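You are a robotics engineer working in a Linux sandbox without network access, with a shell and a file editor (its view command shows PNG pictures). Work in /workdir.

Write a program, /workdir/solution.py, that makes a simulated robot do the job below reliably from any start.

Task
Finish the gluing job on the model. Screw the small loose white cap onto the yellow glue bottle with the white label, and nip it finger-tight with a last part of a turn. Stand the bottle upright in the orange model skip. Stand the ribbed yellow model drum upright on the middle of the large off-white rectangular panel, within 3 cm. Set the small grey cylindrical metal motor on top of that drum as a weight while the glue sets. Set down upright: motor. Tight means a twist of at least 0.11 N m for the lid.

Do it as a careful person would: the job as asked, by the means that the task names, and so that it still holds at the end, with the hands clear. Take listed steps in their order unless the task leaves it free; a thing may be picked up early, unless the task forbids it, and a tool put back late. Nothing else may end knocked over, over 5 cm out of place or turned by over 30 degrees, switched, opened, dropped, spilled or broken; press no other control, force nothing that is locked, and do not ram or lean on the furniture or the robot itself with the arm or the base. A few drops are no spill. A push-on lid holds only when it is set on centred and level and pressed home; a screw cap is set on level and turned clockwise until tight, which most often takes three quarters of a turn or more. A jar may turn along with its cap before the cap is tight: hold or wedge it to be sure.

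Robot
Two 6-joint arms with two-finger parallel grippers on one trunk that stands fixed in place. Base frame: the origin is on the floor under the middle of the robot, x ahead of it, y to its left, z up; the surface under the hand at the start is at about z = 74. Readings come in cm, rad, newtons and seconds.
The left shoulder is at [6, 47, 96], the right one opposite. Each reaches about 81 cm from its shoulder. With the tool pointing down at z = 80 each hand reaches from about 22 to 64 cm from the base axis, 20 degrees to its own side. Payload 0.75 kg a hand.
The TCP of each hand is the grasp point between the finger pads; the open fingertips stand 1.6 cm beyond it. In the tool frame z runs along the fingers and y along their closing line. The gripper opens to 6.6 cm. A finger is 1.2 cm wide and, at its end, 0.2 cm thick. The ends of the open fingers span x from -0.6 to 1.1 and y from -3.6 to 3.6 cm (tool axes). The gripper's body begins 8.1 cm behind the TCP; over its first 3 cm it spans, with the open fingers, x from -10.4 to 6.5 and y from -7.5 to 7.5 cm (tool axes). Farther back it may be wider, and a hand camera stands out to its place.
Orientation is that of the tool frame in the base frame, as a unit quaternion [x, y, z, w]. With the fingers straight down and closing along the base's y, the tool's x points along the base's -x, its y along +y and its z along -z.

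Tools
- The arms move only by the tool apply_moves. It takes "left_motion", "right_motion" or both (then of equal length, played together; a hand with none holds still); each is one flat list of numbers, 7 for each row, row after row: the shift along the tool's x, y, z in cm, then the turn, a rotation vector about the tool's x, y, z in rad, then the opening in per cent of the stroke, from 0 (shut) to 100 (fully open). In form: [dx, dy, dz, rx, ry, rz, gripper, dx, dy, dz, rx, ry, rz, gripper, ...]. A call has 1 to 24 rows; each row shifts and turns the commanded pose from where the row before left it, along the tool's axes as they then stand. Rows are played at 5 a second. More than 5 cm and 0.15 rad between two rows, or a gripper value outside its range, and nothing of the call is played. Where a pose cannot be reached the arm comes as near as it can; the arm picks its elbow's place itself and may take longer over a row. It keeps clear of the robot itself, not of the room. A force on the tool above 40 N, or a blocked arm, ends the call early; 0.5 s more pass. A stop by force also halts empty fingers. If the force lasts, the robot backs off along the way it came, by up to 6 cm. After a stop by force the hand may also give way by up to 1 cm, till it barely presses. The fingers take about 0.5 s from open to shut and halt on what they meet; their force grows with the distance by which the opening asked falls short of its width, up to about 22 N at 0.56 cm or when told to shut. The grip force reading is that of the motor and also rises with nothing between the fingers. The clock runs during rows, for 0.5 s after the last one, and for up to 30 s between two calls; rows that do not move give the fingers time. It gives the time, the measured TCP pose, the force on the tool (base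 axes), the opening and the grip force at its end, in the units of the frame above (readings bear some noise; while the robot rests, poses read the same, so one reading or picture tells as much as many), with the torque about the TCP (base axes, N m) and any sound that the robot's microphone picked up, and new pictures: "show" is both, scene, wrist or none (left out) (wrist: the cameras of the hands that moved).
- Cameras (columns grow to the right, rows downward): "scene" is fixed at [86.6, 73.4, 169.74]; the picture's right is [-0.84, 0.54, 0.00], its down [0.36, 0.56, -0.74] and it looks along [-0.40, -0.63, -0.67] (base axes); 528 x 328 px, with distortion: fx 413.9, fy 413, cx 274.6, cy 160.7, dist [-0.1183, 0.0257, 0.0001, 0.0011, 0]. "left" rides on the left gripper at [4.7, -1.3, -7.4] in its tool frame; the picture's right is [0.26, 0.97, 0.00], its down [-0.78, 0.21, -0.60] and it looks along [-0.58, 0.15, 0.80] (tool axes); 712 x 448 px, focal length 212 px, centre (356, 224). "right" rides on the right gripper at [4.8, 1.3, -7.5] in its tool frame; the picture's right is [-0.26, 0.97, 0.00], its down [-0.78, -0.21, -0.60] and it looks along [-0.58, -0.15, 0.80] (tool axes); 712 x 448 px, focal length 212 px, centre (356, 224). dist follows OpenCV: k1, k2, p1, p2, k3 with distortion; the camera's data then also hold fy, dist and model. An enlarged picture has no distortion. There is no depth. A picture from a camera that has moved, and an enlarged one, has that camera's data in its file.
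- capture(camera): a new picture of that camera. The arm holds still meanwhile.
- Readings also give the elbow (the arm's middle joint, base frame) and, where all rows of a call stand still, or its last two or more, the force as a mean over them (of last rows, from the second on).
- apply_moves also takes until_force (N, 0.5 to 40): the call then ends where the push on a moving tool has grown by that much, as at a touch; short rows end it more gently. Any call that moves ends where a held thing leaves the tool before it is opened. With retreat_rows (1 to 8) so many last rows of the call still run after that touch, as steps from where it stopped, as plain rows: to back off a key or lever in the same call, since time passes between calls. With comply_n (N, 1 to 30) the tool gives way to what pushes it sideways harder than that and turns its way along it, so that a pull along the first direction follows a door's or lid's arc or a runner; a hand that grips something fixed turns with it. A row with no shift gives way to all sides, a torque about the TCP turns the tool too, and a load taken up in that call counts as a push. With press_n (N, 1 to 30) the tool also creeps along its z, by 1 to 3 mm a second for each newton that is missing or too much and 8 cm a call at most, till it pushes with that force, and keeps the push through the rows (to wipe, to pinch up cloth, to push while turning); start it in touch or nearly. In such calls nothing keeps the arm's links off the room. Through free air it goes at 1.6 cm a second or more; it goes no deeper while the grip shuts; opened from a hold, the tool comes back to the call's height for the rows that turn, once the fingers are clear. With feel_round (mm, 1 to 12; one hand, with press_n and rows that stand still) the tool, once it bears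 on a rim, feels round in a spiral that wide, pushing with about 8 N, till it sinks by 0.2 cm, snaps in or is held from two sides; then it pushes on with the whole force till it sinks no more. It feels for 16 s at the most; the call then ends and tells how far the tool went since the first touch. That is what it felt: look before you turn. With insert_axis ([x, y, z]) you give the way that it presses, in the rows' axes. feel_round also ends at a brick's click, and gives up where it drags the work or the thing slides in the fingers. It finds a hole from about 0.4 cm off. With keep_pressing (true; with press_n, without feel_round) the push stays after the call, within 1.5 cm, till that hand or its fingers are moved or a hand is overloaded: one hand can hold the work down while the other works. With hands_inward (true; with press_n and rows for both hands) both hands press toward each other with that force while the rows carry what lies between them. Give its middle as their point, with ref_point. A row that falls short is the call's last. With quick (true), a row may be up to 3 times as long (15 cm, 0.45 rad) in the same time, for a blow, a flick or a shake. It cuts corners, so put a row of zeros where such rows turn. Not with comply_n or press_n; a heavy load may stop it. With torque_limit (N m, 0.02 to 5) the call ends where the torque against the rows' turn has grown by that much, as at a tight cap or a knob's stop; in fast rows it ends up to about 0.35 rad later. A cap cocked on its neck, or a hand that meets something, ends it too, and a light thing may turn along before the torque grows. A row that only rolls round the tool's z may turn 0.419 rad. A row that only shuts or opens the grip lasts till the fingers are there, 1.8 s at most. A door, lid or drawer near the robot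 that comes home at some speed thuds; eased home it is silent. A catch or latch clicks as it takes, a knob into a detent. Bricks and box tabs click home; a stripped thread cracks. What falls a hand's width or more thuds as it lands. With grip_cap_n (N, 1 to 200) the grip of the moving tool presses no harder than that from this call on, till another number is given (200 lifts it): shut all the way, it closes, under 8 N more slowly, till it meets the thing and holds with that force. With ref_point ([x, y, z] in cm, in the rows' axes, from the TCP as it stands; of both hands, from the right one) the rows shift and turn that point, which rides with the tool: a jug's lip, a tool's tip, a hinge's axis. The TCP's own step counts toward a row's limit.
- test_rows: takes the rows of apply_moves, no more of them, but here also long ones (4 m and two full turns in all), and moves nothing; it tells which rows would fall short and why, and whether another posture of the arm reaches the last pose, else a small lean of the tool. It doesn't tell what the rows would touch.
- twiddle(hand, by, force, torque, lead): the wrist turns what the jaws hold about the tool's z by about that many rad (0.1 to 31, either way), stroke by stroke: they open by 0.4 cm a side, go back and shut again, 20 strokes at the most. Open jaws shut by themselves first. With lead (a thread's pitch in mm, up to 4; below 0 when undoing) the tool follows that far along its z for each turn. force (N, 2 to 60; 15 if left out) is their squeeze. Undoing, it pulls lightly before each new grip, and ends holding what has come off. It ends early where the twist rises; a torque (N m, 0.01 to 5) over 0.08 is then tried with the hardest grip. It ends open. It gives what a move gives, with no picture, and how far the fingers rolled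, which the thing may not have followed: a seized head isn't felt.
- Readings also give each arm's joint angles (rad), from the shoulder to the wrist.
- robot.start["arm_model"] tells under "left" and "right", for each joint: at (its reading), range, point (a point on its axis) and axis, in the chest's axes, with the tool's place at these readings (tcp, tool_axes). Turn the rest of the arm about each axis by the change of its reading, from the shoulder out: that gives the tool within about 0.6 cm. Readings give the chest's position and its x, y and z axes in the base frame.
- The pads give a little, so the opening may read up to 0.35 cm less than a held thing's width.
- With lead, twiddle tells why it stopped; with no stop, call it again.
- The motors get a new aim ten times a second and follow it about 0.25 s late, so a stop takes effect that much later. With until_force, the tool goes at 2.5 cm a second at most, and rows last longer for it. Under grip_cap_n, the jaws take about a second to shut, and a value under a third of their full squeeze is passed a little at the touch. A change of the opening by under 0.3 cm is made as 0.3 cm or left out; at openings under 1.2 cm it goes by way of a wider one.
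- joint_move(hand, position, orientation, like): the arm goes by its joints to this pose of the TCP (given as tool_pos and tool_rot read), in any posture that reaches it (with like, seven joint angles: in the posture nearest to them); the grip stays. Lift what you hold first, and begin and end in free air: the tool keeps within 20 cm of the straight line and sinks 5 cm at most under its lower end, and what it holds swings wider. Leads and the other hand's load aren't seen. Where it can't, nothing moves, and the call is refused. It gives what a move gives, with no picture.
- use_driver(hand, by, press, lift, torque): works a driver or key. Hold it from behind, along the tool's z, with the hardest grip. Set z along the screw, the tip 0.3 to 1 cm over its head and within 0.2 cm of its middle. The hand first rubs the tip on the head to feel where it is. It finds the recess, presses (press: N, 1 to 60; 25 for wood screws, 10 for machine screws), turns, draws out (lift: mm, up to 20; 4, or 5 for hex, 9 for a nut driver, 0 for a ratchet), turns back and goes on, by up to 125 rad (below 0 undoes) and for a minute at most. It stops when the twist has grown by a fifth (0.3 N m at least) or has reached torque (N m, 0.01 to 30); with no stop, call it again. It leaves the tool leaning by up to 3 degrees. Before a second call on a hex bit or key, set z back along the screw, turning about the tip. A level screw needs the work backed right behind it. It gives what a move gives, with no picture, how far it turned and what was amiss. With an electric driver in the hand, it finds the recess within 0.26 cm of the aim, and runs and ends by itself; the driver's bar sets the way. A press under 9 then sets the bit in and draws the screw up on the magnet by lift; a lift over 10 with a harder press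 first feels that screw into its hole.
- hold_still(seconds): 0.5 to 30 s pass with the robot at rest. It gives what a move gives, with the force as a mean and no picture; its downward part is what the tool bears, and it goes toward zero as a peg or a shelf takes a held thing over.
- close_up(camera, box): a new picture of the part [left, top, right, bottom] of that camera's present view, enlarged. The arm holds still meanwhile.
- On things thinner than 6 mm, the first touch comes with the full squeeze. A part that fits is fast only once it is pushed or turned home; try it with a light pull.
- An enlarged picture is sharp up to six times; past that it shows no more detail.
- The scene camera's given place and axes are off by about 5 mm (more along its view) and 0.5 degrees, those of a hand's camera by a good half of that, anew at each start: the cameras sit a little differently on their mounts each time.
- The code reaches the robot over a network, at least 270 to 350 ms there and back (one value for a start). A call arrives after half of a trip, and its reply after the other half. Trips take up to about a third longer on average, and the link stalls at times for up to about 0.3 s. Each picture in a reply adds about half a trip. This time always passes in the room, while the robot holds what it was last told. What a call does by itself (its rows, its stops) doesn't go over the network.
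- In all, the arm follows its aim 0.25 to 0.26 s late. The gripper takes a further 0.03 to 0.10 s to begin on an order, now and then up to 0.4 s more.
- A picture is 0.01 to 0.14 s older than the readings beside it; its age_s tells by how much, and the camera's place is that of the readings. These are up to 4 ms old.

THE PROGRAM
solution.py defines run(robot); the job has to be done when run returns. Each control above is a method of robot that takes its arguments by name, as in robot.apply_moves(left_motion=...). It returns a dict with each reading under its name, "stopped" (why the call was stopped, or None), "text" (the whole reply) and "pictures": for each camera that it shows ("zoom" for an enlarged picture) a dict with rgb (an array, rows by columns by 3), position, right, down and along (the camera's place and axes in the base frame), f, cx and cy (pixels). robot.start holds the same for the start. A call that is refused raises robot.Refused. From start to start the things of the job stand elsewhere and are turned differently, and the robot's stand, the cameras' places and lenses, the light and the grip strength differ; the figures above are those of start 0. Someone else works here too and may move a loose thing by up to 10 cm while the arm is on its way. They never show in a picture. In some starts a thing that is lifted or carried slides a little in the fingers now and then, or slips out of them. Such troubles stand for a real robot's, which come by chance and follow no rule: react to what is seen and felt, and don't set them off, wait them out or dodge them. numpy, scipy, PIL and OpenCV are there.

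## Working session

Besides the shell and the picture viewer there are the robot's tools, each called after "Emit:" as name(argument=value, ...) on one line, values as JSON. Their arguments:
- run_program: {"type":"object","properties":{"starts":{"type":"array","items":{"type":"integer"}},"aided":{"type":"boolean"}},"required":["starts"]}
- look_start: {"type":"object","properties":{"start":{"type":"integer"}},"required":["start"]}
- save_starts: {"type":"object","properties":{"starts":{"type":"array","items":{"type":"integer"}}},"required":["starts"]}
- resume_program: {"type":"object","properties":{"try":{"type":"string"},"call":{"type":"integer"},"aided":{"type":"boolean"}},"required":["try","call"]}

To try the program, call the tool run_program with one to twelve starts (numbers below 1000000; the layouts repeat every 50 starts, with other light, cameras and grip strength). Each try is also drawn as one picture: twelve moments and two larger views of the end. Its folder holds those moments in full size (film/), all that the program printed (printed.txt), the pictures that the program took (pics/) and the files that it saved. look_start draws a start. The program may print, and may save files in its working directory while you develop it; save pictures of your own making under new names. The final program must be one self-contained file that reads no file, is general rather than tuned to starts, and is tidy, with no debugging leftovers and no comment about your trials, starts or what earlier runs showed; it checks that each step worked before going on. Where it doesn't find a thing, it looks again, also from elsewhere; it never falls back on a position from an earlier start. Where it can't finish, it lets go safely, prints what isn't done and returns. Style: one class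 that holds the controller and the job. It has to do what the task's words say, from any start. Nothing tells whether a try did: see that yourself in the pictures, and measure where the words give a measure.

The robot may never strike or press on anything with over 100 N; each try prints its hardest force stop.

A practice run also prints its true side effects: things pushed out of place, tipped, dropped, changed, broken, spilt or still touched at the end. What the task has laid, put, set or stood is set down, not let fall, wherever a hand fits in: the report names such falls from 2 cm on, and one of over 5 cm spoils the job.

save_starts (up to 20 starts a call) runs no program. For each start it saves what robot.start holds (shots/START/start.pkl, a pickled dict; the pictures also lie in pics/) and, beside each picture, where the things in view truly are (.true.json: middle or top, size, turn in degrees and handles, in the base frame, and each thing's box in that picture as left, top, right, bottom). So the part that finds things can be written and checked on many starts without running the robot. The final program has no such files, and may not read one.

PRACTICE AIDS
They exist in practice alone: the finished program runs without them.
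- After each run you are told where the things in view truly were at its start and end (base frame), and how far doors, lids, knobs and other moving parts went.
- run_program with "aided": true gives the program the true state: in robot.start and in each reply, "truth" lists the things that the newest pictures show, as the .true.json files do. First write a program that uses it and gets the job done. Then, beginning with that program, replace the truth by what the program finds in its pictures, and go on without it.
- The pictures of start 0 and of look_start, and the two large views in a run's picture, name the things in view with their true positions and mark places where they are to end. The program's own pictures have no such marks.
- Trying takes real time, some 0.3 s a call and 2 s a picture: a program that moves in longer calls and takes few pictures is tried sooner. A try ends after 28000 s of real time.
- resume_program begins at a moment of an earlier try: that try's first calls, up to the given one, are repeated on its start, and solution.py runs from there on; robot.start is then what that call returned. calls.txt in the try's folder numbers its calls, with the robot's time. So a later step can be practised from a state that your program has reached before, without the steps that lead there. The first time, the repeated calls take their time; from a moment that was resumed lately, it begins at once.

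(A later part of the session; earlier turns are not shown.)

```bash
cd /workdir && cat src/a_head.py src/b_arm.py src/c_view.py
```

```text
"""Cap the glue bottle, stand it in the skip, and stack drum and motor on the panel.

The readings of the hands are some degrees and millimetres off, so all work is done in the frame of
a map of the bench top: each hand picture is matched to the bench's texture, which gives the hand's
true pose, and the things are measured by fitting their outlines in those pictures.
Lengths are in cm, angles in rad.
"""
import collections
import contextlib
import functools
import itertools
import math
from types import SimpleNamespace

import cv2
import numpy as np
from scipy import ndimage
from scipy.optimize import least_squares, minimize
from scipy.spatial.transform import Rotation

BENCH_Z = 74.0
UP = np.array([0.0, 0.0, 1.0])
WORK_MIDDLE = np.array([42.0, 0.0, BENCH_Z])

# The map of the bench top: its corner, the side of a cell and the number of cells.
MAP_CORNER = np.array([16.0, -48.0])
MAP_CELL = 0.125
MAP_SHAPE = (480, 768)
BENCH_TINT = np.array([1.08, 1.01, 0.91])

# The arms. JOINT_PLAY is how far friction lets each joint trail its aim, SAG how far weight pulls it past.
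JOINTS = [0, 1, 3, 4, 5, 6]
JOINT_PLAY = np.array([0.002, 0.02, 0.008, 0.003, 0.004, 0.002])
SAG = np.array([0.0, 0.015, 0.005, 0.0, 0.0, 0.0])
POSE_ERROR = np.array([0.03, 0.012, 0.012, 0.04, 0.04, 0.02, 0.6, 0.6, 0.4, 0.008, 0.008, 0.008])
STROKE = 6.6
FINGERTIP = 1.55
ARM_LENGTH = 60.6
ELBOW_OFFSET = 0.196
WRIST_LENGTH = 20.0

# The point of the pads, in the tool's frame, that is put on a thing's axis, and the rest of the hand.
PAD_POINT = np.array([0.15, 0.0, 0.8])
HAND_BOXES = [((-3.5, -7.8, -10.5), (3.1, 7.8, -6.9)), ((-11.2, -2.4, -13.8), (-3.2, 2.4, -9.2)),
              ((2.8, -2.9, -10.0), (6.7, 2.9, -6.4)), ((-3.6, -3.6, -25.0), (3.6, 3.6, -10.0))]
LEANS = np.radians([0, 10, -12, 20, -24, 28, 35, 42])
SWINGS = np.radians(sorted(range(-90, 91, 15), key=abs))
MOST_SWING = math.radians(165)
# A lying thing that is taken with this lean can be stood up by a quarter turn about the closing line.
RAISING_LEAN = math.radians(-28)
MARGINS = (0.6, 1.4, 2.4)
# The corners of the room round its own platform that the robot keeps its hands out of.
PLATFORM = np.array(list(itertools.product((0.0, 17.0), (-60.0, 60.0), (BENCH_Z, 85.0))))

# Places of the left hand, mirrored for the right one: at rest, and to look at the bench (x, y, lean).
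PARK = np.array([24.0, 40.0, 100.0])
LOOKOUTS = [(27, 9, 0.0), (36, 24, 0.0), (44, 11, 0.15)]
LOOKOUT_Z = 102.0
SCENE_TILES = list(itertools.product([(21, 45), (43, 66)], [(-38, -11), (-13, 13), (11, 38)]))
SEARCH_AREA = np.array([27.0, 45.0])
# Scores of a fit: good enough for a thing where it is expected, and beyond doubt.
FAIR, SURE = 0.4, 0.8
TRAVEL_HEIGHT = 4.0
CARRY_HEIGHT = 1.6
EXTRA_HEIGHT = 1.0
SKIP_FLOOR = 0.4
RELAY_COST = 2.5
ELBOW_ROOM = 11.0
MOST_STEPS = 30
MOST_REPEATS = 4

# Capping: how the other hand holds the bottle, and how far the cap's hand may roll beside it.
HOLD_LEAN = math.radians(79)
HOLD_HEIGHT = 6.0
NECK_TOP = 9.8
CAP_DEPTH = 1.0
FREE_ROLL = 0.6
# Twists in N m, with the wrist's own friction: the growth that ends a stroke, the least that counts as
# tight, and the most that a nip goes to.
STOP_TORQUE, TIGHT_TORQUE, FIRM_TORQUE = 0.15, 0.22, 0.32

# Edges of a finger as the hand's camera sees them, with y counted outward from the pad's tip:
# two ends, and the stretch between them that is in view.
PAD_EDGES = [((-0.1, 0.0, 1.55), (-2.47, 0.66, -4.97), 0.03, 0.95, 24),
             ((0.91, 0.0, 1.55), (-0.1, 0.0, 1.55), 0.15, 0.85, 8)]
NEAR_BACK_EDGE = ((0.91, 0.16, 1.55), (1.61, 2.31, -2.9), 0.05, 0.7, 16)
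FAR_BACK_EDGE = ((0.91, 0.05, 1.55), (1.54, 2.77, -2.78), 0.05, 0.7, 16)
# Sections through a finger: z, x from and to, y from and to.
FINGER_SECTIONS = [(1.55, -0.1, 0.9, 0.0, 0.2), (-3.0, -1.8, 1.6, 0.45, 2.4), (-4.3, -2.4, 2.25, 0.6, 2.9),
                   (-5.4, -3.0, 2.4, 0.65, 3.0), (-7.0, -3.0, 2.2, 0.7, 2.9), (-8.1, -2.6, 2.0, 0.7, 2.9)]


def turn(vector):
    """The rotation matrix of a rotation vector."""
    angle = math.sqrt(float(np.dot(vector, vector)))
    if angle < 1e-12:
        return np.eye(3)
    x, y, z = np.asarray(vector) / angle
    cross = np.array([[0, -z, y], [z, 0, -x], [-y, x, 0]])
    return np.eye(3) + math.sin(angle) * cross + (1 - math.cos(angle)) * cross @ cross


def turn_vector(matrix):
    return Rotation.from_matrix(matrix).as_rotvec()


def norm(vectors):
    return np.linalg.norm(vectors, axis=-1)


def ramp(values, low, high):
    return np.clip((values - low) / (high - low), 0.0, 1.0)


def wrap(angle):
    return (angle + math.pi) % (2 * math.pi) - math.pi


def on_bench(xy, height=0.0):
    xy = np.asarray(xy, float)[..., :2]
    return np.concatenate([xy, np.full(xy.shape[:-1] + (1,), BENCH_Z + height)], axis=-1)


def tool_axes(yaw, lean=0.0):
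    """Fingers leaning from straight down toward the direction yaw, with a level closing line."""
    x, y, down, out = math.cos(yaw), math.sin(yaw), math.cos(lean), math.sin(lean)
    return np.array([[-x * down, -y, x * out], [-y * down, x, y * out], [-out, 0, -down]])


# ---------------------------------------------------------------------------------------------
# Arms

def make_arm(name, start):
    model = start["arm_model"][name]
    chest, chest_axes = np.array(start["chest position"]), np.array(start["chest axes"])
    axes = np.array(model["axis"])[JOINTS] @ chest_axes
    points = chest + np.array(model["point"])[JOINTS] @ chest_axes
    return SimpleNamespace(
        name=name, side=1 if name == "left" else -1,
        rest=np.array(model["at"])[JOINTS], limits=np.array(model["range"])[JOINTS] + [[0.04, -0.04]],
        axes=axes / norm(axes)[:, None], points=points, shoulder=points[1],
        tcp=chest + np.array(model["tcp"]) @ chest_axes,
        tcp_axes=Rotation.from_matrix((np.array(model["tool_axes"]) @ chest_axes).T).as_matrix(),
        error=np.zeros(12), error_cov=np.diag(POSE_ERROR ** 2), seen_at=None,
        q=None, play=np.zeros(6), band=JOINT_PLAY, opening=STROKE, width=STROKE, camera=None, camera_axes=None,
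        held=None, grasp=None, load=None, load_axes=None)


def read_pose(arm, q):
    """Position, axes and Jacobian of the tool as the motors would report them."""
    spin, shift, points, axes = np.eye(3), np.zeros(3), [], []
    for point, axis, angle in zip(arm.points, arm.axes, q - arm.rest):
        points.append(spin @ point + shift)
        axes.append(spin @ axis)
        step = turn(axis * angle)
        spin, shift = spin @ step, shift + spin @ (point - step @ point)
    position, axes = spin @ arm.tcp + shift, np.array(axes)
    return position, spin @ arm.tcp_axes, np.vstack([np.cross(axes, position - points).T, axes.T])


def true_pose(arm, q):
    """The same in the map's frame, with the estimated joint offsets and shift of the frame."""
    position, axes, jacobian = read_pose(arm, q + arm.error[:6])
    spin = turn(arm.error[9:])
    return WORK_MIDDLE + spin @ (position - WORK_MIDDLE) + arm.error[6:9], spin @ axes, jacobian


def posture(arm, position, axes):
    """Rough joint angles for a true pose, with the elbow up and the forearm twisted as little as may be."""
    wrist = position - WRIST_LENGTH * axes[:, 2] - arm.shoulder - arm.error[6:9]
    length, heading = math.hypot(*wrist), math.atan2(wrist[1], wrist[0])
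    rise, fold = math.asin(wrist[2] / length), math.acos(min(1.0, length / ARM_LENGTH))
    down, aside, along = axes[:, 2] @ tool_axes(heading, math.pi / 2 + rise - fold)
    return np.array([heading * arm.axes[0, 2], math.pi / 2 - ELBOW_OFFSET - rise - fold, 2 * fold + ELBOW_OFFSET,
                     math.atan(-aside * arm.side / (down + math.copysign(0.03, down))), math.atan2(down, along), 0.0])


def solve_joints(arm, position, axes, q):
    """Joint angles near q for a true pose. The turn about the vertical gives way a little, so that
    a straight wrist need not spin round."""
    weights = np.array([10, 10, 10, 100, 100, 10.0])
    calm = np.array([0, 0, 0, 1.5, 0, 0])
    q = q.copy()
    for _ in range(40):
        now, now_axes, jacobian = true_pose(arm, q)
        miss = np.r_[position - now, turn_vector(axes @ now_axes.T)] * weights
        jacobian = jacobian * weights[:, None]
        step = np.linalg.solve(jacobian.T @ jacobian + np.diag(calm ** 2 + 0.5), jacobian.T @ miss - calm ** 2 * q)
        q = np.clip(q + step / max(1.0, np.abs(step).max() / 0.25), *arm.limits.T)
        if np.abs(step).max() < 1e-4:
            break
    return q


def learn_pose(arm, view, view_cov):
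    """Kalman update of the arm's error from the measured pose of its camera."""
    position = true_pose(arm, arm.q)[0]
    moved = 1.0 if arm.seen_at is None else min(1.0, 0.15 + norm(position - arm.seen_at) / 15)
    arm.error_cov = arm.error_cov + np.diag(np.r_[[0.003] * 6, [0.12] * 3, [0.001] * 3] ** 2) * moved
    arm.seen_at = position
    before = arm.error.copy()
    for _ in range(3):
        position, axes, jacobian = true_pose(arm, arm.q)
        lever = axes @ arm.camera
        slope = np.zeros((6, 12))
        slope[:3, :6] = jacobian[:3] + np.cross(jacobian[3:].T, lever).T
        slope[3:, :6] = jacobian[3:]
        slope[:3, 6:9] = slope[3:, 9:] = np.eye(3)
        slope[:3, 9:] = np.cross(np.eye(3), position + lever - WORK_MIDDLE).T
        miss = np.r_[view.position - position - lever, turn_vector(view.axes @ (axes @ arm.camera_axes).T)]
        gain = arm.error_cov @ slope.T @ np.linalg.inv(slope @ arm.error_cov @ slope.T + view_cov)
        arm.error = before + gain @ (miss + slope @ (arm.error - before))
    arm.error_cov = (np.eye(12) - gain @ slope) @ arm.error_cov


def rows_along(arm, path):
    """Rows that lead the joints along a path, each aimed ahead by its friction. Also gives that lead at
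    the end, and how far each joint has by then gone in its last direction."""
    q, play, run, rows = arm.q, arm.play, np.zeros(6), []
    position, axes, _ = read_pose(arm, q + play)
    for goal in path:
        run = np.where(run * (goal - q) < 0, 0, run) + goal - q
        q, play = goal, play + (arm.band * np.sign(run) - play) * ramp(np.abs(run), 0.0005, 0.002)
        new_position, new_axes, _ = read_pose(arm, q + play)
        shift, spin = new_position - position, turn_vector(axes.T @ new_axes)
        parts = int(max(norm(shift) / 4.8, norm(spin) / 0.145)) + 1
        for part in range(parts):
            rows.append([*(shift / parts) @ axes @ turn(spin * part / parts), *(spin / parts)])
        position, axes = new_position, new_axes
    return rows, play, run


def eased(length):
    """Fractions of a way that is so many full steps long, with a gentle start and stop."""
    count = max(1, math.ceil(length + min(2.0, length)))
    steps = np.minimum(np.minimum(np.arange(count) + 1, count - np.arange(count)), 3.0)
    return np.cumsum(steps) / steps.sum()


def joint_path(arm, first, last):
    """An eased, straight way between two postures."""
    distance = norm(read_pose(arm, last)[0] - read_pose(arm, first)[0])
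    return first + (last - first) * eased(max(distance / 3.5, np.abs(last - first).max() / 0.11))[:, None]


def waypoints(first, last):
    """The postures on a way by the joints. Where the wrist comes near its straight position, the inner two
    enclose that stretch, on which forearm and hand do not roll."""
    bends = np.clip([first[4], last[4]], -0.25, 0.25)
    if bends[0] == bends[1]:
        return [first, last]
    enter, leave = (first + (last - first) * (bend - first[4]) / (last[4] - first[4]) for bend in bends)
    before, after = np.abs(bends - [first[4], last[4]])
    enter[[3, 5]] = leave[[3, 5]] = (first + (last - first) * before / (before + after + 1e-6))[[3, 5]]
    return [first, enter, leave, last]


def finger_corners(width):
    """For each finger the corners of its sections, in the tool's frame."""
    return [np.array([[[x, side * (width / 2 + y), z] for x in (x0, x1) for y in (y0, y1)]
                      for z, x0, x1, y0, y1 in FINGER_SECTIONS]) for side in (-1, 1)]


# ---------------------------------------------------------------------------------------------
# Pictures and the map of the bench

def make_view(picture, axes=None, position=None):
    """An undistorted picture with its camera; axes has the columns right, down and along."""
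    if axes is None:
        axes = Rotation.from_matrix(np.array([picture[key] for key in ("right", "down", "along")]).T).as_matrix()
        position = np.array(picture["position"], float)
    rgb = np.ascontiguousarray(picture["rgb"])
    return SimpleNamespace(rgb=rgb, axes=axes, position=position, f=float(picture["f"]),
                           centre=np.array([picture["cx"], picture["cy"]]) - 0.5,
                           size=np.array(rgb.shape[1::-1]), clear=np.ones(rgb.shape[:2], np.uint8),
                           matched=False, bench=None, colours=None, likeness={})


def project(view, points):
    local = (points - view.position) @ view.axes
    depth = np.where(local[..., 2:] > 0.2, local[..., 2:], 1e-3)
    return np.clip(view.f * local[..., :2] / depth + view.centre, -2e4, 2e4)


def sample(image, pixels, nearest=False):
    """Values of an image at any array of pixel positions; zero outside it."""
    flat = pixels.reshape(-1, 2).astype(np.float32)
    rows = len(flat) // 1024 + 1
    grid = np.zeros((rows * 1024, 2), np.float32)
    grid[:len(flat)] = flat
    values = cv2.remap(image, grid.reshape(rows, 1024, 2), None, cv2.INTER_NEAREST if nearest else cv2.INTER_LINEAR)
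    return values.reshape((rows * 1024,) + image.shape[2:])[:len(flat)].reshape(pixels.shape[:-1] + image.shape[2:])


def blank_out(mask, view, points, margin):
    """Clear the part of a mask that a convex body covers in a view."""
    points = points[(points - view.position) @ view.axes[:, 2] > 0.5]
    if len(points) >= 3:
        hull = cv2.convexHull(project(view, points).astype(np.int32))
        cv2.fillConvexPoly(mask, hull, 0)
        cv2.polylines(mask, [hull], True, 0, max(1, int(2 * margin)))


def masked(view, bodies):
    """A copy of a view without what these convex bodies cover."""
    copy = SimpleNamespace(**{**vars(view), "clear": view.clear.copy(), "colours": colour_classes(view), "likeness": {}})
    for body in bodies:
        blank_out(copy.clear, view, body, 1)
    return copy


def zoom_box(pixels, size):
    """The box of an enlarged picture that holds these pixels."""
    half = size / 2 * np.clip((np.ptp(pixels, axis=0) / size).max(), 1 / 6, 1 / 1.5)
    middle = np.clip((pixels.min(0) + pixels.max(0)) / 2, half, size - half)
    return [int(round(value)) for value in (*(middle - half), *(middle + half))]


def map_points(cells):
    return on_bench(MAP_CORNER + MAP_CELL * np.asarray(cells))


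def bench_texture(view):
    """The view's bench texture on the cells of the map, and how well it is seen at each."""
    if view.bench is None:
        smooth = cv2.GaussianBlur(view.rgb, (0, 0), 1.2).astype(np.float32)
        value = smooth.max(2)
        other = ((value - smooth.min(2)) / (value + 15) > 0.33) | (value > 160)
        other = cv2.morphologyEx(other.astype(np.uint8), cv2.MORPH_OPEN, np.ones((5, 5), np.uint8))
        bare = (1 - cv2.dilate(other, np.ones((7, 7), np.uint8))) * view.clear
        bare[:2], bare[-2:], bare[:, :2], bare[:, -2:] = 0, 0, 0, 0
        view.bench = np.log(view.rgb.astype(np.float32).mean(2) + 8), bare.astype(np.float32)
    corner = np.c_[MAP_CELL * np.eye(3)[:, :2], map_points([0, 0]) - view.position]
    lens = np.array([[view.f, 0, view.centre[0]], [0, view.f, view.centre[1]], [0, 0, 1]])
    to_pixels = (lens @ view.axes.T @ corner)[:, [1, 0, 2]]
    shade, bare = (cv2.warpPerspective(image, to_pixels, MAP_SHAPE[::-1], flags=flag | cv2.WARP_INVERSE_MAP)
                   for image, flag in zip(view.bench, (cv2.INTER_LINEAR, cv2.INTER_NEAREST)))
    row, column = np.ogrid[:MAP_SHAPE[0], :MAP_SHAPE[1]]
    depth = np.maximum(to_pixels[2, 0] * column + to_pixels[2, 1] * row + to_pixels[2, 2], 1e-3)
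    detail = MAP_CELL * view.f * np.sqrt((view.position[2] - BENCH_Z) / depth ** 3)
    bare *= (depth > 1) & (detail > 0.22)
    fine, coarse = (cv2.GaussianBlur(shade * bare, (0, 0), width) / (cv2.GaussianBlur(bare, (0, 0), width) + 1e-4)
                    for width in (1.2, 7))
    return np.tanh((fine - coarse) * bare / 0.08), (bare * np.minimum(detail, 1.2) ** 2).astype(np.float32)


def merge_textures(layers):
    weight = sum(seen for _, seen in layers)
    return sum(texture * seen for texture, seen in layers) / np.maximum(weight, 1e-6), weight


def match_bench(bench_map, view, reach, half=14, stride=14):
    """Patches of bench that the view shares with the map: rays in the camera's frame, and map points."""
    texture, seen = bench_texture(view)
    box = (2 * half, 2 * half)
    usable = (cv2.blur(np.float32(seen > 0), box) > 0.75) & (cv2.blur(np.float32(bench_map[1] > 0), box) > 0.45)
    pairs = []
    for i, j in itertools.product(*(range(half, size - half, stride) for size in MAP_SHAPE)):
        if not usable[i, j]:
            continue
        top, left = max(0, i - half - reach), max(0, j - half - reach)
        fit = cv2.matchTemplate(bench_map[0][top:i + half + reach, left:j + half + reach],
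                                texture[i - half:i + half, j - half:j + half], cv2.TM_CCOEFF_NORMED)
        a, b = np.unravel_index(fit.argmax(), fit.shape)
        if fit[a, b] > 0.5 and 0 < a < fit.shape[0] - 1 and 0 < b < fit.shape[1] - 1:
            pairs.append([i, j, top + half + a + peak_offset(*fit[a - 1:a + 2, b]),
                          left + half + b + peak_offset(*fit[a, b - 1:b + 2])])
    pairs = np.array(pairs).reshape(-1, 4) - 0.5
    return (map_points(pairs[:, :2]) - view.position) @ view.axes, map_points(pairs[:, 2:])


def peak_offset(before, peak, after):
    return 0.5 * (before - after) / np.minimum(before - 2 * peak + after, -1e-9)


def bench_hits(rays, axes, position):
    rays = rays @ axes.T
    return position + rays * (BENCH_Z - position[2]) / np.minimum(rays[:, 2:], -1e-3)


def register(view, bench_map, doubt):
    """Correct a view's pose by the bench's texture. doubt is how far off, in cm on the bench, it may be.
    Gives the covariance of the pose, or None, with the view unchanged, where too little matches."""
    first_axes, first_position = view.axes, view.position
    for reach in [reach for reach in (40, 10) if reach * MAP_CELL < 3 * doubt] + [4]:
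        rays, points = match_bench(bench_map, view, reach)
        good = np.ones(len(rays), bool)
        if reach > 4 and len(rays) >= 12:
            hits = bench_hits(rays, view.axes, view.position)
            good = cv2.findHomography(hits[:, :2], points[:, :2], cv2.RANSAC, 0.3, maxIters=4000)[1].ravel() > 0
        if good.sum() < 12:
            break

        def misses(change):
            hits = bench_hits(rays[good], turn(change[3:]) @ view.axes, view.position + change[:3])
            return np.r_[(hits - points[good])[:, :2].ravel() / 0.06, change[:3] / doubt, change[3:] * 30 / doubt]
        result = least_squares(misses, np.zeros(6), loss="cauchy")
        view.axes, view.position = turn(result.x[3:]) @ view.axes, view.position + result.x[:3]
        close = norm((bench_hits(rays, view.axes, view.position) - points)) < 0.15
        if reach == 4 and close.sum() >= max(12, 0.5 * len(close)):
            view.matched = True
            return 4 * np.linalg.inv(result.jac.T @ result.jac) + np.diag([0.01 ** 2] * 3 + [0.0005 ** 2] * 3)
    view.axes, view.position = first_axes, first_position
    return None


def bare_bench(scene_map, hand_views):
    """The cells of the map where two cameras agree on the bench's texture and nothing lies."""
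    places = map_points(np.dstack(np.mgrid[:MAP_SHAPE[0], :MAP_SHAPE[1]]))
    layers = [bench_texture(view) for view in hand_views]
    agreed, litter = np.zeros(MAP_SHAPE, np.uint8), np.ones(MAP_SHAPE, np.float32)
    for index, view in enumerate(hand_views):
        rays, points = match_bench(merge_textures([scene_map] + layers[:index] + layers[index + 1:]), view, 4)
        agreed[cells_of(points[norm(bench_hits(rays, view.axes, view.position) - points) < 0.15])] = 1
        pixels = project(view, places)
        coloured = sample(likeness(view, ("yellow", "orange", "white")), pixels)
        litter = np.where(sample(view.clear, pixels, nearest=True), np.minimum(litter, coloured), litter)
    agreed = cv2.dilate(cv2.morphologyEx(agreed, cv2.MORPH_CLOSE, np.ones((31, 31))), np.ones((15, 15)))
    return agreed * (cv2.blur(litter, (6, 6)) < 0.3)


def scene_tilt(scene, bench_map, hand_views):
    """The turn of the scene camera by which its view of the bench best agrees with the hands' views."""
    matches = [match_bench(bench_map, view, 5) for view in hand_views]

    def misses(change):
        tilted = turn([*change[:2], 0])
        result = [change[:2] / 0.01, change[2:] / 10]
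        for view, (rays, points), own in zip(hand_views, matches, change[2:].reshape(-1, 6)):
            hits = bench_hits(rays, turn(own[3:]) @ view.axes, view.position + own[:3])
            result.append((hits - bench_hits(points - scene.position, tilted, scene.position))[:, :2].ravel() / 0.06)
        return np.concatenate(result)
    change = least_squares(misses, np.zeros(2 + 6 * len(hand_views)), loss="cauchy", x_scale="jac", max_nfev=30).x
    return turn([*change[:2], 0])


def locate_camera(arm, views):
    """The camera's place in the tool's frame, from the outlines of the open fingers in its pictures."""
    points, steps = [], []
    for side in (-1, 1):
        for start, end, first, last, count in PAD_EDGES + [FAR_BACK_EDGE if side == arm.side else NEAR_BACK_EDGE]:
            start, end = (np.array(point) * [1, side, 1] + [0, side * STROKE / 2, 0] for point in (start, end))
            points.extend(start + (end - start) * part for part in np.linspace(first, last, count))
            steps.extend([(end - start) * 0.01] * count)
    points, steps = np.array(points), np.array(steps)
    lens = SimpleNamespace(position=np.zeros(3), axes=arm.camera_axes, f=views[0].f, centre=views[0].centre)

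    def contrast(slopes, places):
        pixels = project(lens, points - places[:, None])
        along = project(lens, points + steps - places[:, None]) - pixels
        across = along[..., ::-1] * [1, -1] / norm(along)[..., None]
        return sum(np.tanh(np.abs((sample(slope, pixels) * across).sum(-1)) / 0.06).mean(1) for slope in slopes)

    def slopes_at(blur):
        shades = (cv2.GaussianBlur(np.log(view.rgb.astype(np.float32).mean(2) + 8), (0, 0), blur) for view in views)
        return [np.dstack(np.gradient(shade)[::-1]) * blur for shade in shades]
    places = arm.camera + np.array(list(itertools.product(np.linspace(-1, 1, 21), repeat=3)))
    best = places[contrast(slopes_at(1.6), places).argmax()]
    slopes = slopes_at(1.0)
    result = minimize(lambda place: -contrast(slopes, place[None])[0], best, method="Nelder-Mead",
                      options={"initial_simplex": best + 0.06 * np.vstack([np.zeros(3), np.eye(3)]), "xatol": 0.003})
    return result.x
```

```bash
cd /workdir && cat src/d_thing.py src/e_plan.py
```

```text
# ---------------------------------------------------------------------------------------------
# Finding and measuring the things

def lathe(*profile):
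    """The corners of a round, convex part, from pairs of height and radius."""
    angles = np.linspace(0, 2 * math.pi, 48, endpoint=False)
    return np.array([[radius * math.cos(a), radius * math.sin(a), z] for z, radius in profile for a in angles])


def block(*levels):
    """The corners of a square-cut, convex part, from triples of height, half length and half width."""
    return np.array([[x * a, y * b, z] for z, x, y in levels for a in (-1, 1) for b in (-1, 1)])


def make_thing(name, colours, telling, grip_height, *parts, cut=False):
    """A thing's frame has its origin in the middle of its foot. telling is the score of a fit that sets it
    apart from the clutter. The lower rim of a cut one is no true edge."""
    corners = np.vstack(parts)
    return SimpleNamespace(name=name, colours=colours, telling=telling, grip_height=grip_height, parts=list(parts),
                           round=grip_height is not None, height=corners[:, 2].max(), half=corners[:, :2].max(0),
                           middle=(parts[0].min(0) + parts[0].max(0)) / 2, edges_from=corners[:, 2].min() + cut * 0.01,
                           position=None, axes=np.eye(3))


def make_things():
    """The things of the job, and last the part of the bottle above its label."""
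    shoulder = [(6.2, 2.02), (6.5, 2.02), (7.0, 1.89), (7.5, 1.47), (7.95, 1.05)]
    neck = lathe((7.9, 0.8), (NECK_TOP, 0.8))
    return [make_thing("panel", ("white",), 0.68, None, block((0, 7.95, 4.95), (0.8, 7.95, 4.95))),
            make_thing("skip", ("orange", "white"), 0.55, None,
                       block((0, 4.0, 2.85), (4.55, 5.35, 3.25), (4.55, 4.95, 3.95))),
            make_thing("drum", ("yellow",), 0.7, 4.3, lathe((0, 2.1), (6.3, 2.1))),
            make_thing("bottle", ("yellow", "white"), 0.66, 5.4, lathe((0, 1.77), (0.25, 2.02), *shoulder), neck),
            make_thing("motor", ("green", "white"), 0.6, 3.6,
                       lathe((0, 1.84), (4.95, 1.84)), lathe((4.95, 1.1), (5.6, 0.45))),
            make_thing("cap", ("white",), 0.72, 1.0, lathe((0, 1.1), (1.48, 1.1), (1.6, 1.03))),
            make_thing("neck", ("yellow",), FAIR, HOLD_HEIGHT, lathe(*shoulder), neck, cut=True)]


def colour_classes(view):
    """How much each pixel looks yellow, orange, white or grey-green, judged against the bench's grey."""
    if view.colours is None:
        rgb = cv2.GaussianBlur(view.rgb, (0, 0), 0.8).astype(np.float32)
        few = rgb[::4, ::4][view.clear[::4, ::4] > 0]
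        grey = few[(np.ptp(few, axis=1) < 0.3 * few.max(1) + 4) & (few.max(1) < 130) & (few.max(1) > 20)]
        bench = np.median(grey, axis=0) if len(grey) > 200 else np.array([64, 60, 54.0])
        value = rgb.max(2)
        tint = bench / bench.mean() / BENCH_TINT
        red, green, blue = np.moveaxis(rgb / (1 + (tint - 1) * ramp(value, 255, 235)[..., None]), 2, 0)
        colour = (np.maximum(red, green) - blue) / (value + 10)
        hue = (green - blue) / np.maximum(red - blue, 1)
        view.colours = {
            "yellow": ramp(colour, 0.3, 0.45) * ramp(hue, 0.58, 0.68)
            + ramp(colour, 0.08, 0.16) * ramp(np.minimum(red, green), 225, 240),
            "orange": ramp(colour + 0.25 * ramp(value, 170, 220), 0.45, 0.6) * ramp(hue, 0.7, 0.6),
            "white": ramp(np.abs(colour), 0.33, 0.22) * ramp(value - bench.max(), 5, 80),
            "green": ramp((green - red) / (value + 10), -0.01, 0.03) * ramp(colour, 0.4, 0.3) * ramp(colour, 0.0, 0.04)}
        view.colours = {name: np.minimum(image, 1).astype(np.float32) for name, image in view.colours.items()}
    return view.colours


def likeness(view, colours):
    if colours not in view.likeness:
        view.likeness[colours] = np.maximum.reduce([colour_classes(view)[name] for name in colours]) * view.clear
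    return view.likeness[colours]


def outline(view, thing, position, axes, count=90):
    """Points, in the thing's frame, that lie on its outline in a view, and the outward normals there."""
    hulls = []
    for part in thing.parts:
        pixels = project(view, position + part @ axes.T)
        order = cv2.convexHull(pixels.astype(np.float32), returnPoints=False).ravel()
        order = np.r_[order, order[0]]
        hulls.append((part[order], pixels[order], np.diff(pixels[order], axis=0)))
    spacing = sum(norm(sides).sum() for _, _, sides in hulls) / count + 1e-6
    points, normals = [], []
    for corners, pixels, sides in hulls:
        way = np.r_[0, np.cumsum(norm(sides) + 1e-9)]
        stops = np.interp(np.arange(spacing / 2, way[-1], spacing), way, np.arange(len(way)))
        side, part = stops.astype(int), (stops % 1)[:, None]
        places = pixels[side] + sides[side] * part
        shown = np.ones(len(side), bool)
        for _, other, other_sides in hulls:
            if other is not pixels:
                offsets = places[:, None] - other[:-1]
                shown &= (offsets[..., 0] * other_sides[:, 1] > offsets[..., 1] * other_sides[:, 0]).any(1)
        points.append((corners[side] + (corners[side + 1] - corners[side]) * part)[shown])
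        normals.append((sides[side, ::-1] * [1, -1] / (norm(sides[side])[:, None] + 1e-9))[shown])
    return np.vstack(points), np.vstack(normals)


def find_edges(view, thing, position, axes, reach):
    """For points of the outline: where the edge lies along the normal (cm), how sure that is (0 to 1),
    and how the outline would follow a shift and a turn of the thing."""
    points, normals = outline(view, thing, position, axes)
    levers = points @ axes.T
    local = (position + levers - view.position) @ view.axes
    pixels = project(view, position + levers)
    shown = (local[:, 2] > 2) & (sample(view.clear, pixels, nearest=True) > 0) & (points[:, 2] >= thing.edges_from)
    levers, local, pixels, normals = levers[shown], local[shown], pixels[shown], normals[shown]
    scale = view.f / local[:, 2]
    step = np.maximum(reach * scale / 8, 0.5)[:, None]
    offsets = np.arange(-24, 25) * step
    line = pixels[:, None] + normals[:, None] * offsets[..., None]
    colour, like = sample(view.rgb, line).astype(np.float32), sample(likeness(view, thing.colours), line)
    change = norm(ndimage.gaussian_filter1d(colour, 1.2, axis=1, order=1)) * 5
    inside, outside = (ndimage.uniform_filter1d(like, 5, axis=1, origin=origin) for origin in (2, -2))
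    inside, outside = np.roll(inside, 1, axis=1), np.roll(outside, -1, axis=1)
    edge = np.sqrt(change / 60) * (change / (change + 12)) * inside * (1 - 0.8 * outside)
    edge *= ndimage.minimum_filter1d(sample(view.clear, line, nearest=True), 7, axis=1)
    peaks = (change[:, 1:-1] >= change[:, :-2]) & (change[:, 1:-1] > change[:, 2:])
    merit = edge[:, 1:-1] * peaks * np.exp(-0.5 * (np.arange(-23, 24) / 9) ** 2)
    row, best = np.arange(len(line)), merit.argmax(1) + 1
    found = offsets[row, best] + step[:, 0] * np.clip(peak_offset(*(change[row, best + i] for i in (-1, 0, 1))), -1, 1)
    pull = np.c_[normals, -(normals * local[:, :2]).sum(1) / local[:, 2]] @ view.axes.T
    middle = project(view, position + axes @ thing.middle)
    core, halo = middle + (pixels - middle) * 0.6, pixels + normals * (0.5 * scale[:, None] + 1)
    fill = np.subtract(*(sample(likeness(view, thing.colours), at).sum() / (sample(view.clear, at).sum() + 1)
                         for at in (core, halo)))
    return SimpleNamespace(fill=fill, miss=found / scale, sure=ramp(merit.max(1, initial=0), 0.03, 0.4), pixel=1 / scale,
                           slope=np.c_[pull, np.cross(levers, pull)])


def fit_outline(views, thing, position, axes, doubt, reach):
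    """The pose at which a thing's outline lies on the edges in the views. doubt is the covariance of
    the given pose; its score, from 0 to 1, is the part of the outline that the better views show."""
    change = np.zeros(6)
    for reach in [reach] + [fine for fine in (0.6, 0.35, 0.2) if fine <= reach] + [0.12, 0.12]:
        edges = [find_edges(view, thing, position + change[:3], turn(change[3:]) @ axes, reach) for view in views]
        miss, sure, pixel, slope = (np.concatenate([getattr(found, key) for found in edges])
                                    for key in ("miss", "sure", "pixel", "slope"))
        miss, noise = miss + slope @ change, np.hypot(0.7 * pixel, 0.04)
        for slack in (reach, reach / 2, reach / 4, reach / 4):
            weights = sure / noise ** 2 / (1 + (miss - slope @ change) ** 2 / (slack ** 2 + noise ** 2)) ** 2 / 8
            change = doubt @ np.linalg.solve((slope.T * weights) @ slope @ doubt + np.eye(6), slope.T @ (weights * miss))
    shown = {}
    for view, found in zip(views, edges):
        if len(found.miss) > (35 if thing.round else 20):
            part = np.mean(found.sure * (np.abs(found.miss) < 0.1 + found.pixel)) * ramp(found.fill, 0.0, 0.45)
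            shown[tuple(view.position)] = max(part, shown.get(tuple(view.position), 0))
    score = np.mean(sorted(shown.values())[len(shown) // 3:]) if shown else math.nan
    return SimpleNamespace(position=position + change[:3], axes=turn(change[3:]) @ axes, score=score)


def lies(axes):
    return axes[2, 2] < 0.7


def fit_resting(views, thing, position, axes):
    """Fit a thing that may only have shifted and turned on what it rests on."""
    yaw = 0.2 if lies(axes) or not thing.round else 0.0
    return fit_outline(views, thing, position, axes, np.diag([1, 1, 0, 0, 0, yaw]) ** 2, 0.6)


def best_of(fits, least):
    return max((fit for fit in fits if fit and fit.score > least), key=lambda fit: fit.score, default=None)


def bodies_of(thing):
    return [thing.position + part @ thing.axes.T for part in thing.parts]


def bung_sign(views, drum, fit):
    """Above zero where the views show the grey bung on a fit's top, below zero where they show a plain face."""
    ring, signs = fit.position + lathe(*((drum.height, radius) for radius in (1.1, 1.3, 1.5))) @ fit.axes.T, []
    for view in views:
        sight, pixels = view.position - ring.mean(0), project(view, ring)
        if view.f * (sight @ fit.axes[:, 2]) / (sight @ sight) > 2.5 and sample(view.clear, pixels).all():
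            red, _, blue = sample(view.rgb, pixels).T
            greyness = blue / (red + 10.0)
            signs.append(greyness.max() - np.median(greyness) - 0.14)
    return max(signs, default=0.0)


def likely_places(views, thing, allowed, lying):
    """Places on the bench, each with a yaw, at which the views show a patch of the thing's colour and size,
    the best first."""
    cell, body, disc = 2 * MAP_CELL, thing.parts[0], thing.round and not lying
    wide = body[body[:, 0] > 0.95 * thing.half[0], 2]
    half, heights = thing.half, (wide.min(), wide.max())
    if lying:
        half, heights = np.array([thing.middle[2], thing.half[0]]) + 0.4 * thing.half[0], thing.half[:1]
    places = map_points(np.dstack(np.mgrid[:MAP_SHAPE[0]:2, :MAP_SHAPE[1]:2]))
    span = int((norm(half) + 1) / cell)
    offsets = np.dstack(np.mgrid[-span:span + 1, -span:span + 1]) * cell
    yaws = [0.0] if disc else np.arange(12) * math.pi / 12
    scores = np.ones((len(yaws),) + places.shape[:2])
    for height in heights:
        pixels = [project(view, places + height * UP) for view in views]
        layer = sum(sample(likeness(view, thing.colours), at) for view, at in zip(views, pixels))
        layer /= 0.3 + sum(sample(view.clear, at) for view, at in zip(views, pixels))
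        for score, yaw in zip(scores, yaws):
            gap = norm(offsets) - half[0] if disc else (np.abs(offsets @ turn([0, 0, yaw])[:2, :2]) - half).max(-1)
            inside, ring = gap < 0, (gap > 0.2) & (gap < 1)
            np.minimum(score, cv2.filter2D(layer, -1, inside / inside.sum() - ring / ring.sum()), out=score)
    best = scores.max(0)
    peaks = np.argwhere((best == ndimage.maximum_filter(best, 7)) & (best > 0.04) & allowed(places))
    peaks = sorted(map(tuple, peaks), key=lambda peak: -best[peak])
    return [(places[peak], yaws[scores[:, peak[0], peak[1]].argmax()]) for peak in peaks]


# ---------------------------------------------------------------------------------------------
# Grasps and free room

def hand_bodies(width):
    """The convex bodies of a hand, each as eight corners in the tool's frame."""
    fingers = [finger[section:section + 2].reshape(-1, 3) for finger in finger_corners(width)
               for section in range(len(finger) - 1)]
    return fingers + [np.array(list(itertools.product(*zip(low, high)))) for low, high in HAND_BOXES]


def hand_points(width):
    """Points all over the surface of a hand, in the tool's frame."""
    points = []
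    for corners in hand_bodies(width):
        counts = [int(norm(corners[step] - corners[0]) / 1.8) + 2 for step in (4, 2, 1)]
        parts = np.array(list(itertools.product(*(np.linspace(0, 1, count) for count in counts))))
        parts = parts[(parts % 1 == 0).any(1)][:, None]
        points.append(np.where(list(itertools.product((0, 1), repeat=3)), parts, 1 - parts).prod(2) @ corners)
    return np.vstack(points)


def points_with_load(arm):
    """Points on a hand and on what it holds, in the tool's frame."""
    if arm.held is None:
        return hand_points(STROKE)
    return np.vstack([hand_points(2 * arm.held.half[0]), arm.load + np.vstack(arm.held.parts)[::3] @ arm.load_axes.T])


def cells_of(points):
    cells = np.rint((points[..., :2] - MAP_CORNER) / MAP_CELL).astype(int)
    return np.clip(cells[..., 0], 0, MAP_SHAPE[0] - 1), np.clip(cells[..., 1], 0, MAP_SHAPE[1] - 1)


def height_maps(bodies):
    """How high the convex bodies stand over each cell of the map, widened by each of the MARGINS."""
    maps = [np.full(MAP_SHAPE, BENCH_Z, np.float32) for _ in MARGINS]
    for corners in sorted(bodies, key=lambda corners: corners[:, 2].max()):
        hull = cv2.convexHull(np.rint((corners[:, 1::-1] - MAP_CORNER[::-1]) / MAP_CELL).astype(np.int32))
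        for heights, margin in zip(maps, MARGINS):
            cv2.fillConvexPoly(heights, hull, float(corners[:, 2].max()))
            cv2.polylines(heights, [hull], True, float(corners[:, 2].max()), int(2 * margin / MAP_CELL))
    return maps


def headroom(points, heights):
    """The least height of a set of points over a height map."""
    return (points[..., 2] - heights[cells_of(points)]).min(-1)


def bearing(arm, point):
    return math.atan2(*(point - arm.shoulder)[1::-1])


def strain(arm, position, axes):
    """How awkward a pose is for an arm: infinite where it is out of reach or twists the forearm."""
    _, shoulder, elbow, twist, bend, _ = posture(arm, position, axes)
    if not 0.68 < elbow < 2.5 or abs(twist) > 0.9 or shoulder > arm.limits[1, 1] - 0.04:
        return math.inf
    return 0.5 * abs(twist) + ramp(elbow, 1.0, 0.65) + ramp(shoulder, 1.05, 1.25) + 0.5 * ramp(abs(bend), 0.25, 0.1)


def grasp_pose(grasp, foot):
    """The tool's pose for a grasp above a foot point. swing turns it away from the arm's own direction."""
    axes = tool_axes(bearing(grasp.arm, foot) + grasp.swing, grasp.lean)
    lowest = ((np.array([[-0.1, 0, FINGERTIP], [0.9, 0, FINGERTIP]]) - PAD_POINT) @ axes[2]).min()
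    return foot + max(grasp.height, 0.3 - lowest) * UP - axes @ PAD_POINT, axes


def grip_spot(thing):
    """The point on a thing's support that lies below where it is gripped."""
    return thing.position + lies(thing.axes) * (thing.grip_height * thing.axes[:, 2] - thing.half[0] * UP)


def hover_height(thing, grasp):
    """How far above a grasp the fingers are well clear of the thing."""
    return np.ptp(np.vstack(bodies_of(thing))[:, 2]) - grasp.height + 3.5


def make_grasp(arm, thing, lean, swing, height, foot, ground):
    """A grasp with its cost: how awkward it is at this place, and how near the hand and its camera's line
    of sight come to other things."""
    grasp = SimpleNamespace(arm=arm, lean=lean, swing=swing, height=height, width=min(STROKE, 2 * thing.half[0] + 2.4))
    position, axes = grasp_pose(grasp, foot)
    grasp.cost = strain(arm, position, axes) + 0.4 * abs(swing) if abs(swing) < MOST_SWING else math.inf
    if grasp.cost < math.inf:
        points = position + np.vstack([hand_points(grasp.width), np.linspace(PAD_POINT, arm.camera, 9)]) @ axes.T
        grasp.cost += sum(fine for heights, fine in zip(ground, (math.inf, 1.5, 0.4)) if headroom(points, heights) < 0.1)
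    return grasp


def best_grasp(arm, thing, lean, foot, ground, height=None):
    """The best way for an arm to hold an upright thing at this place with this lean; its cost may be infinite."""
    best = None
    for swing in SWINGS:
        if best is not None and best.cost <= 0.4 * abs(swing):
            break
        grasp = make_grasp(arm, thing, lean, swing, height or thing.grip_height, foot, ground)
        if best is None or grasp.cost < best.cost:
            best = grasp
    return best
```

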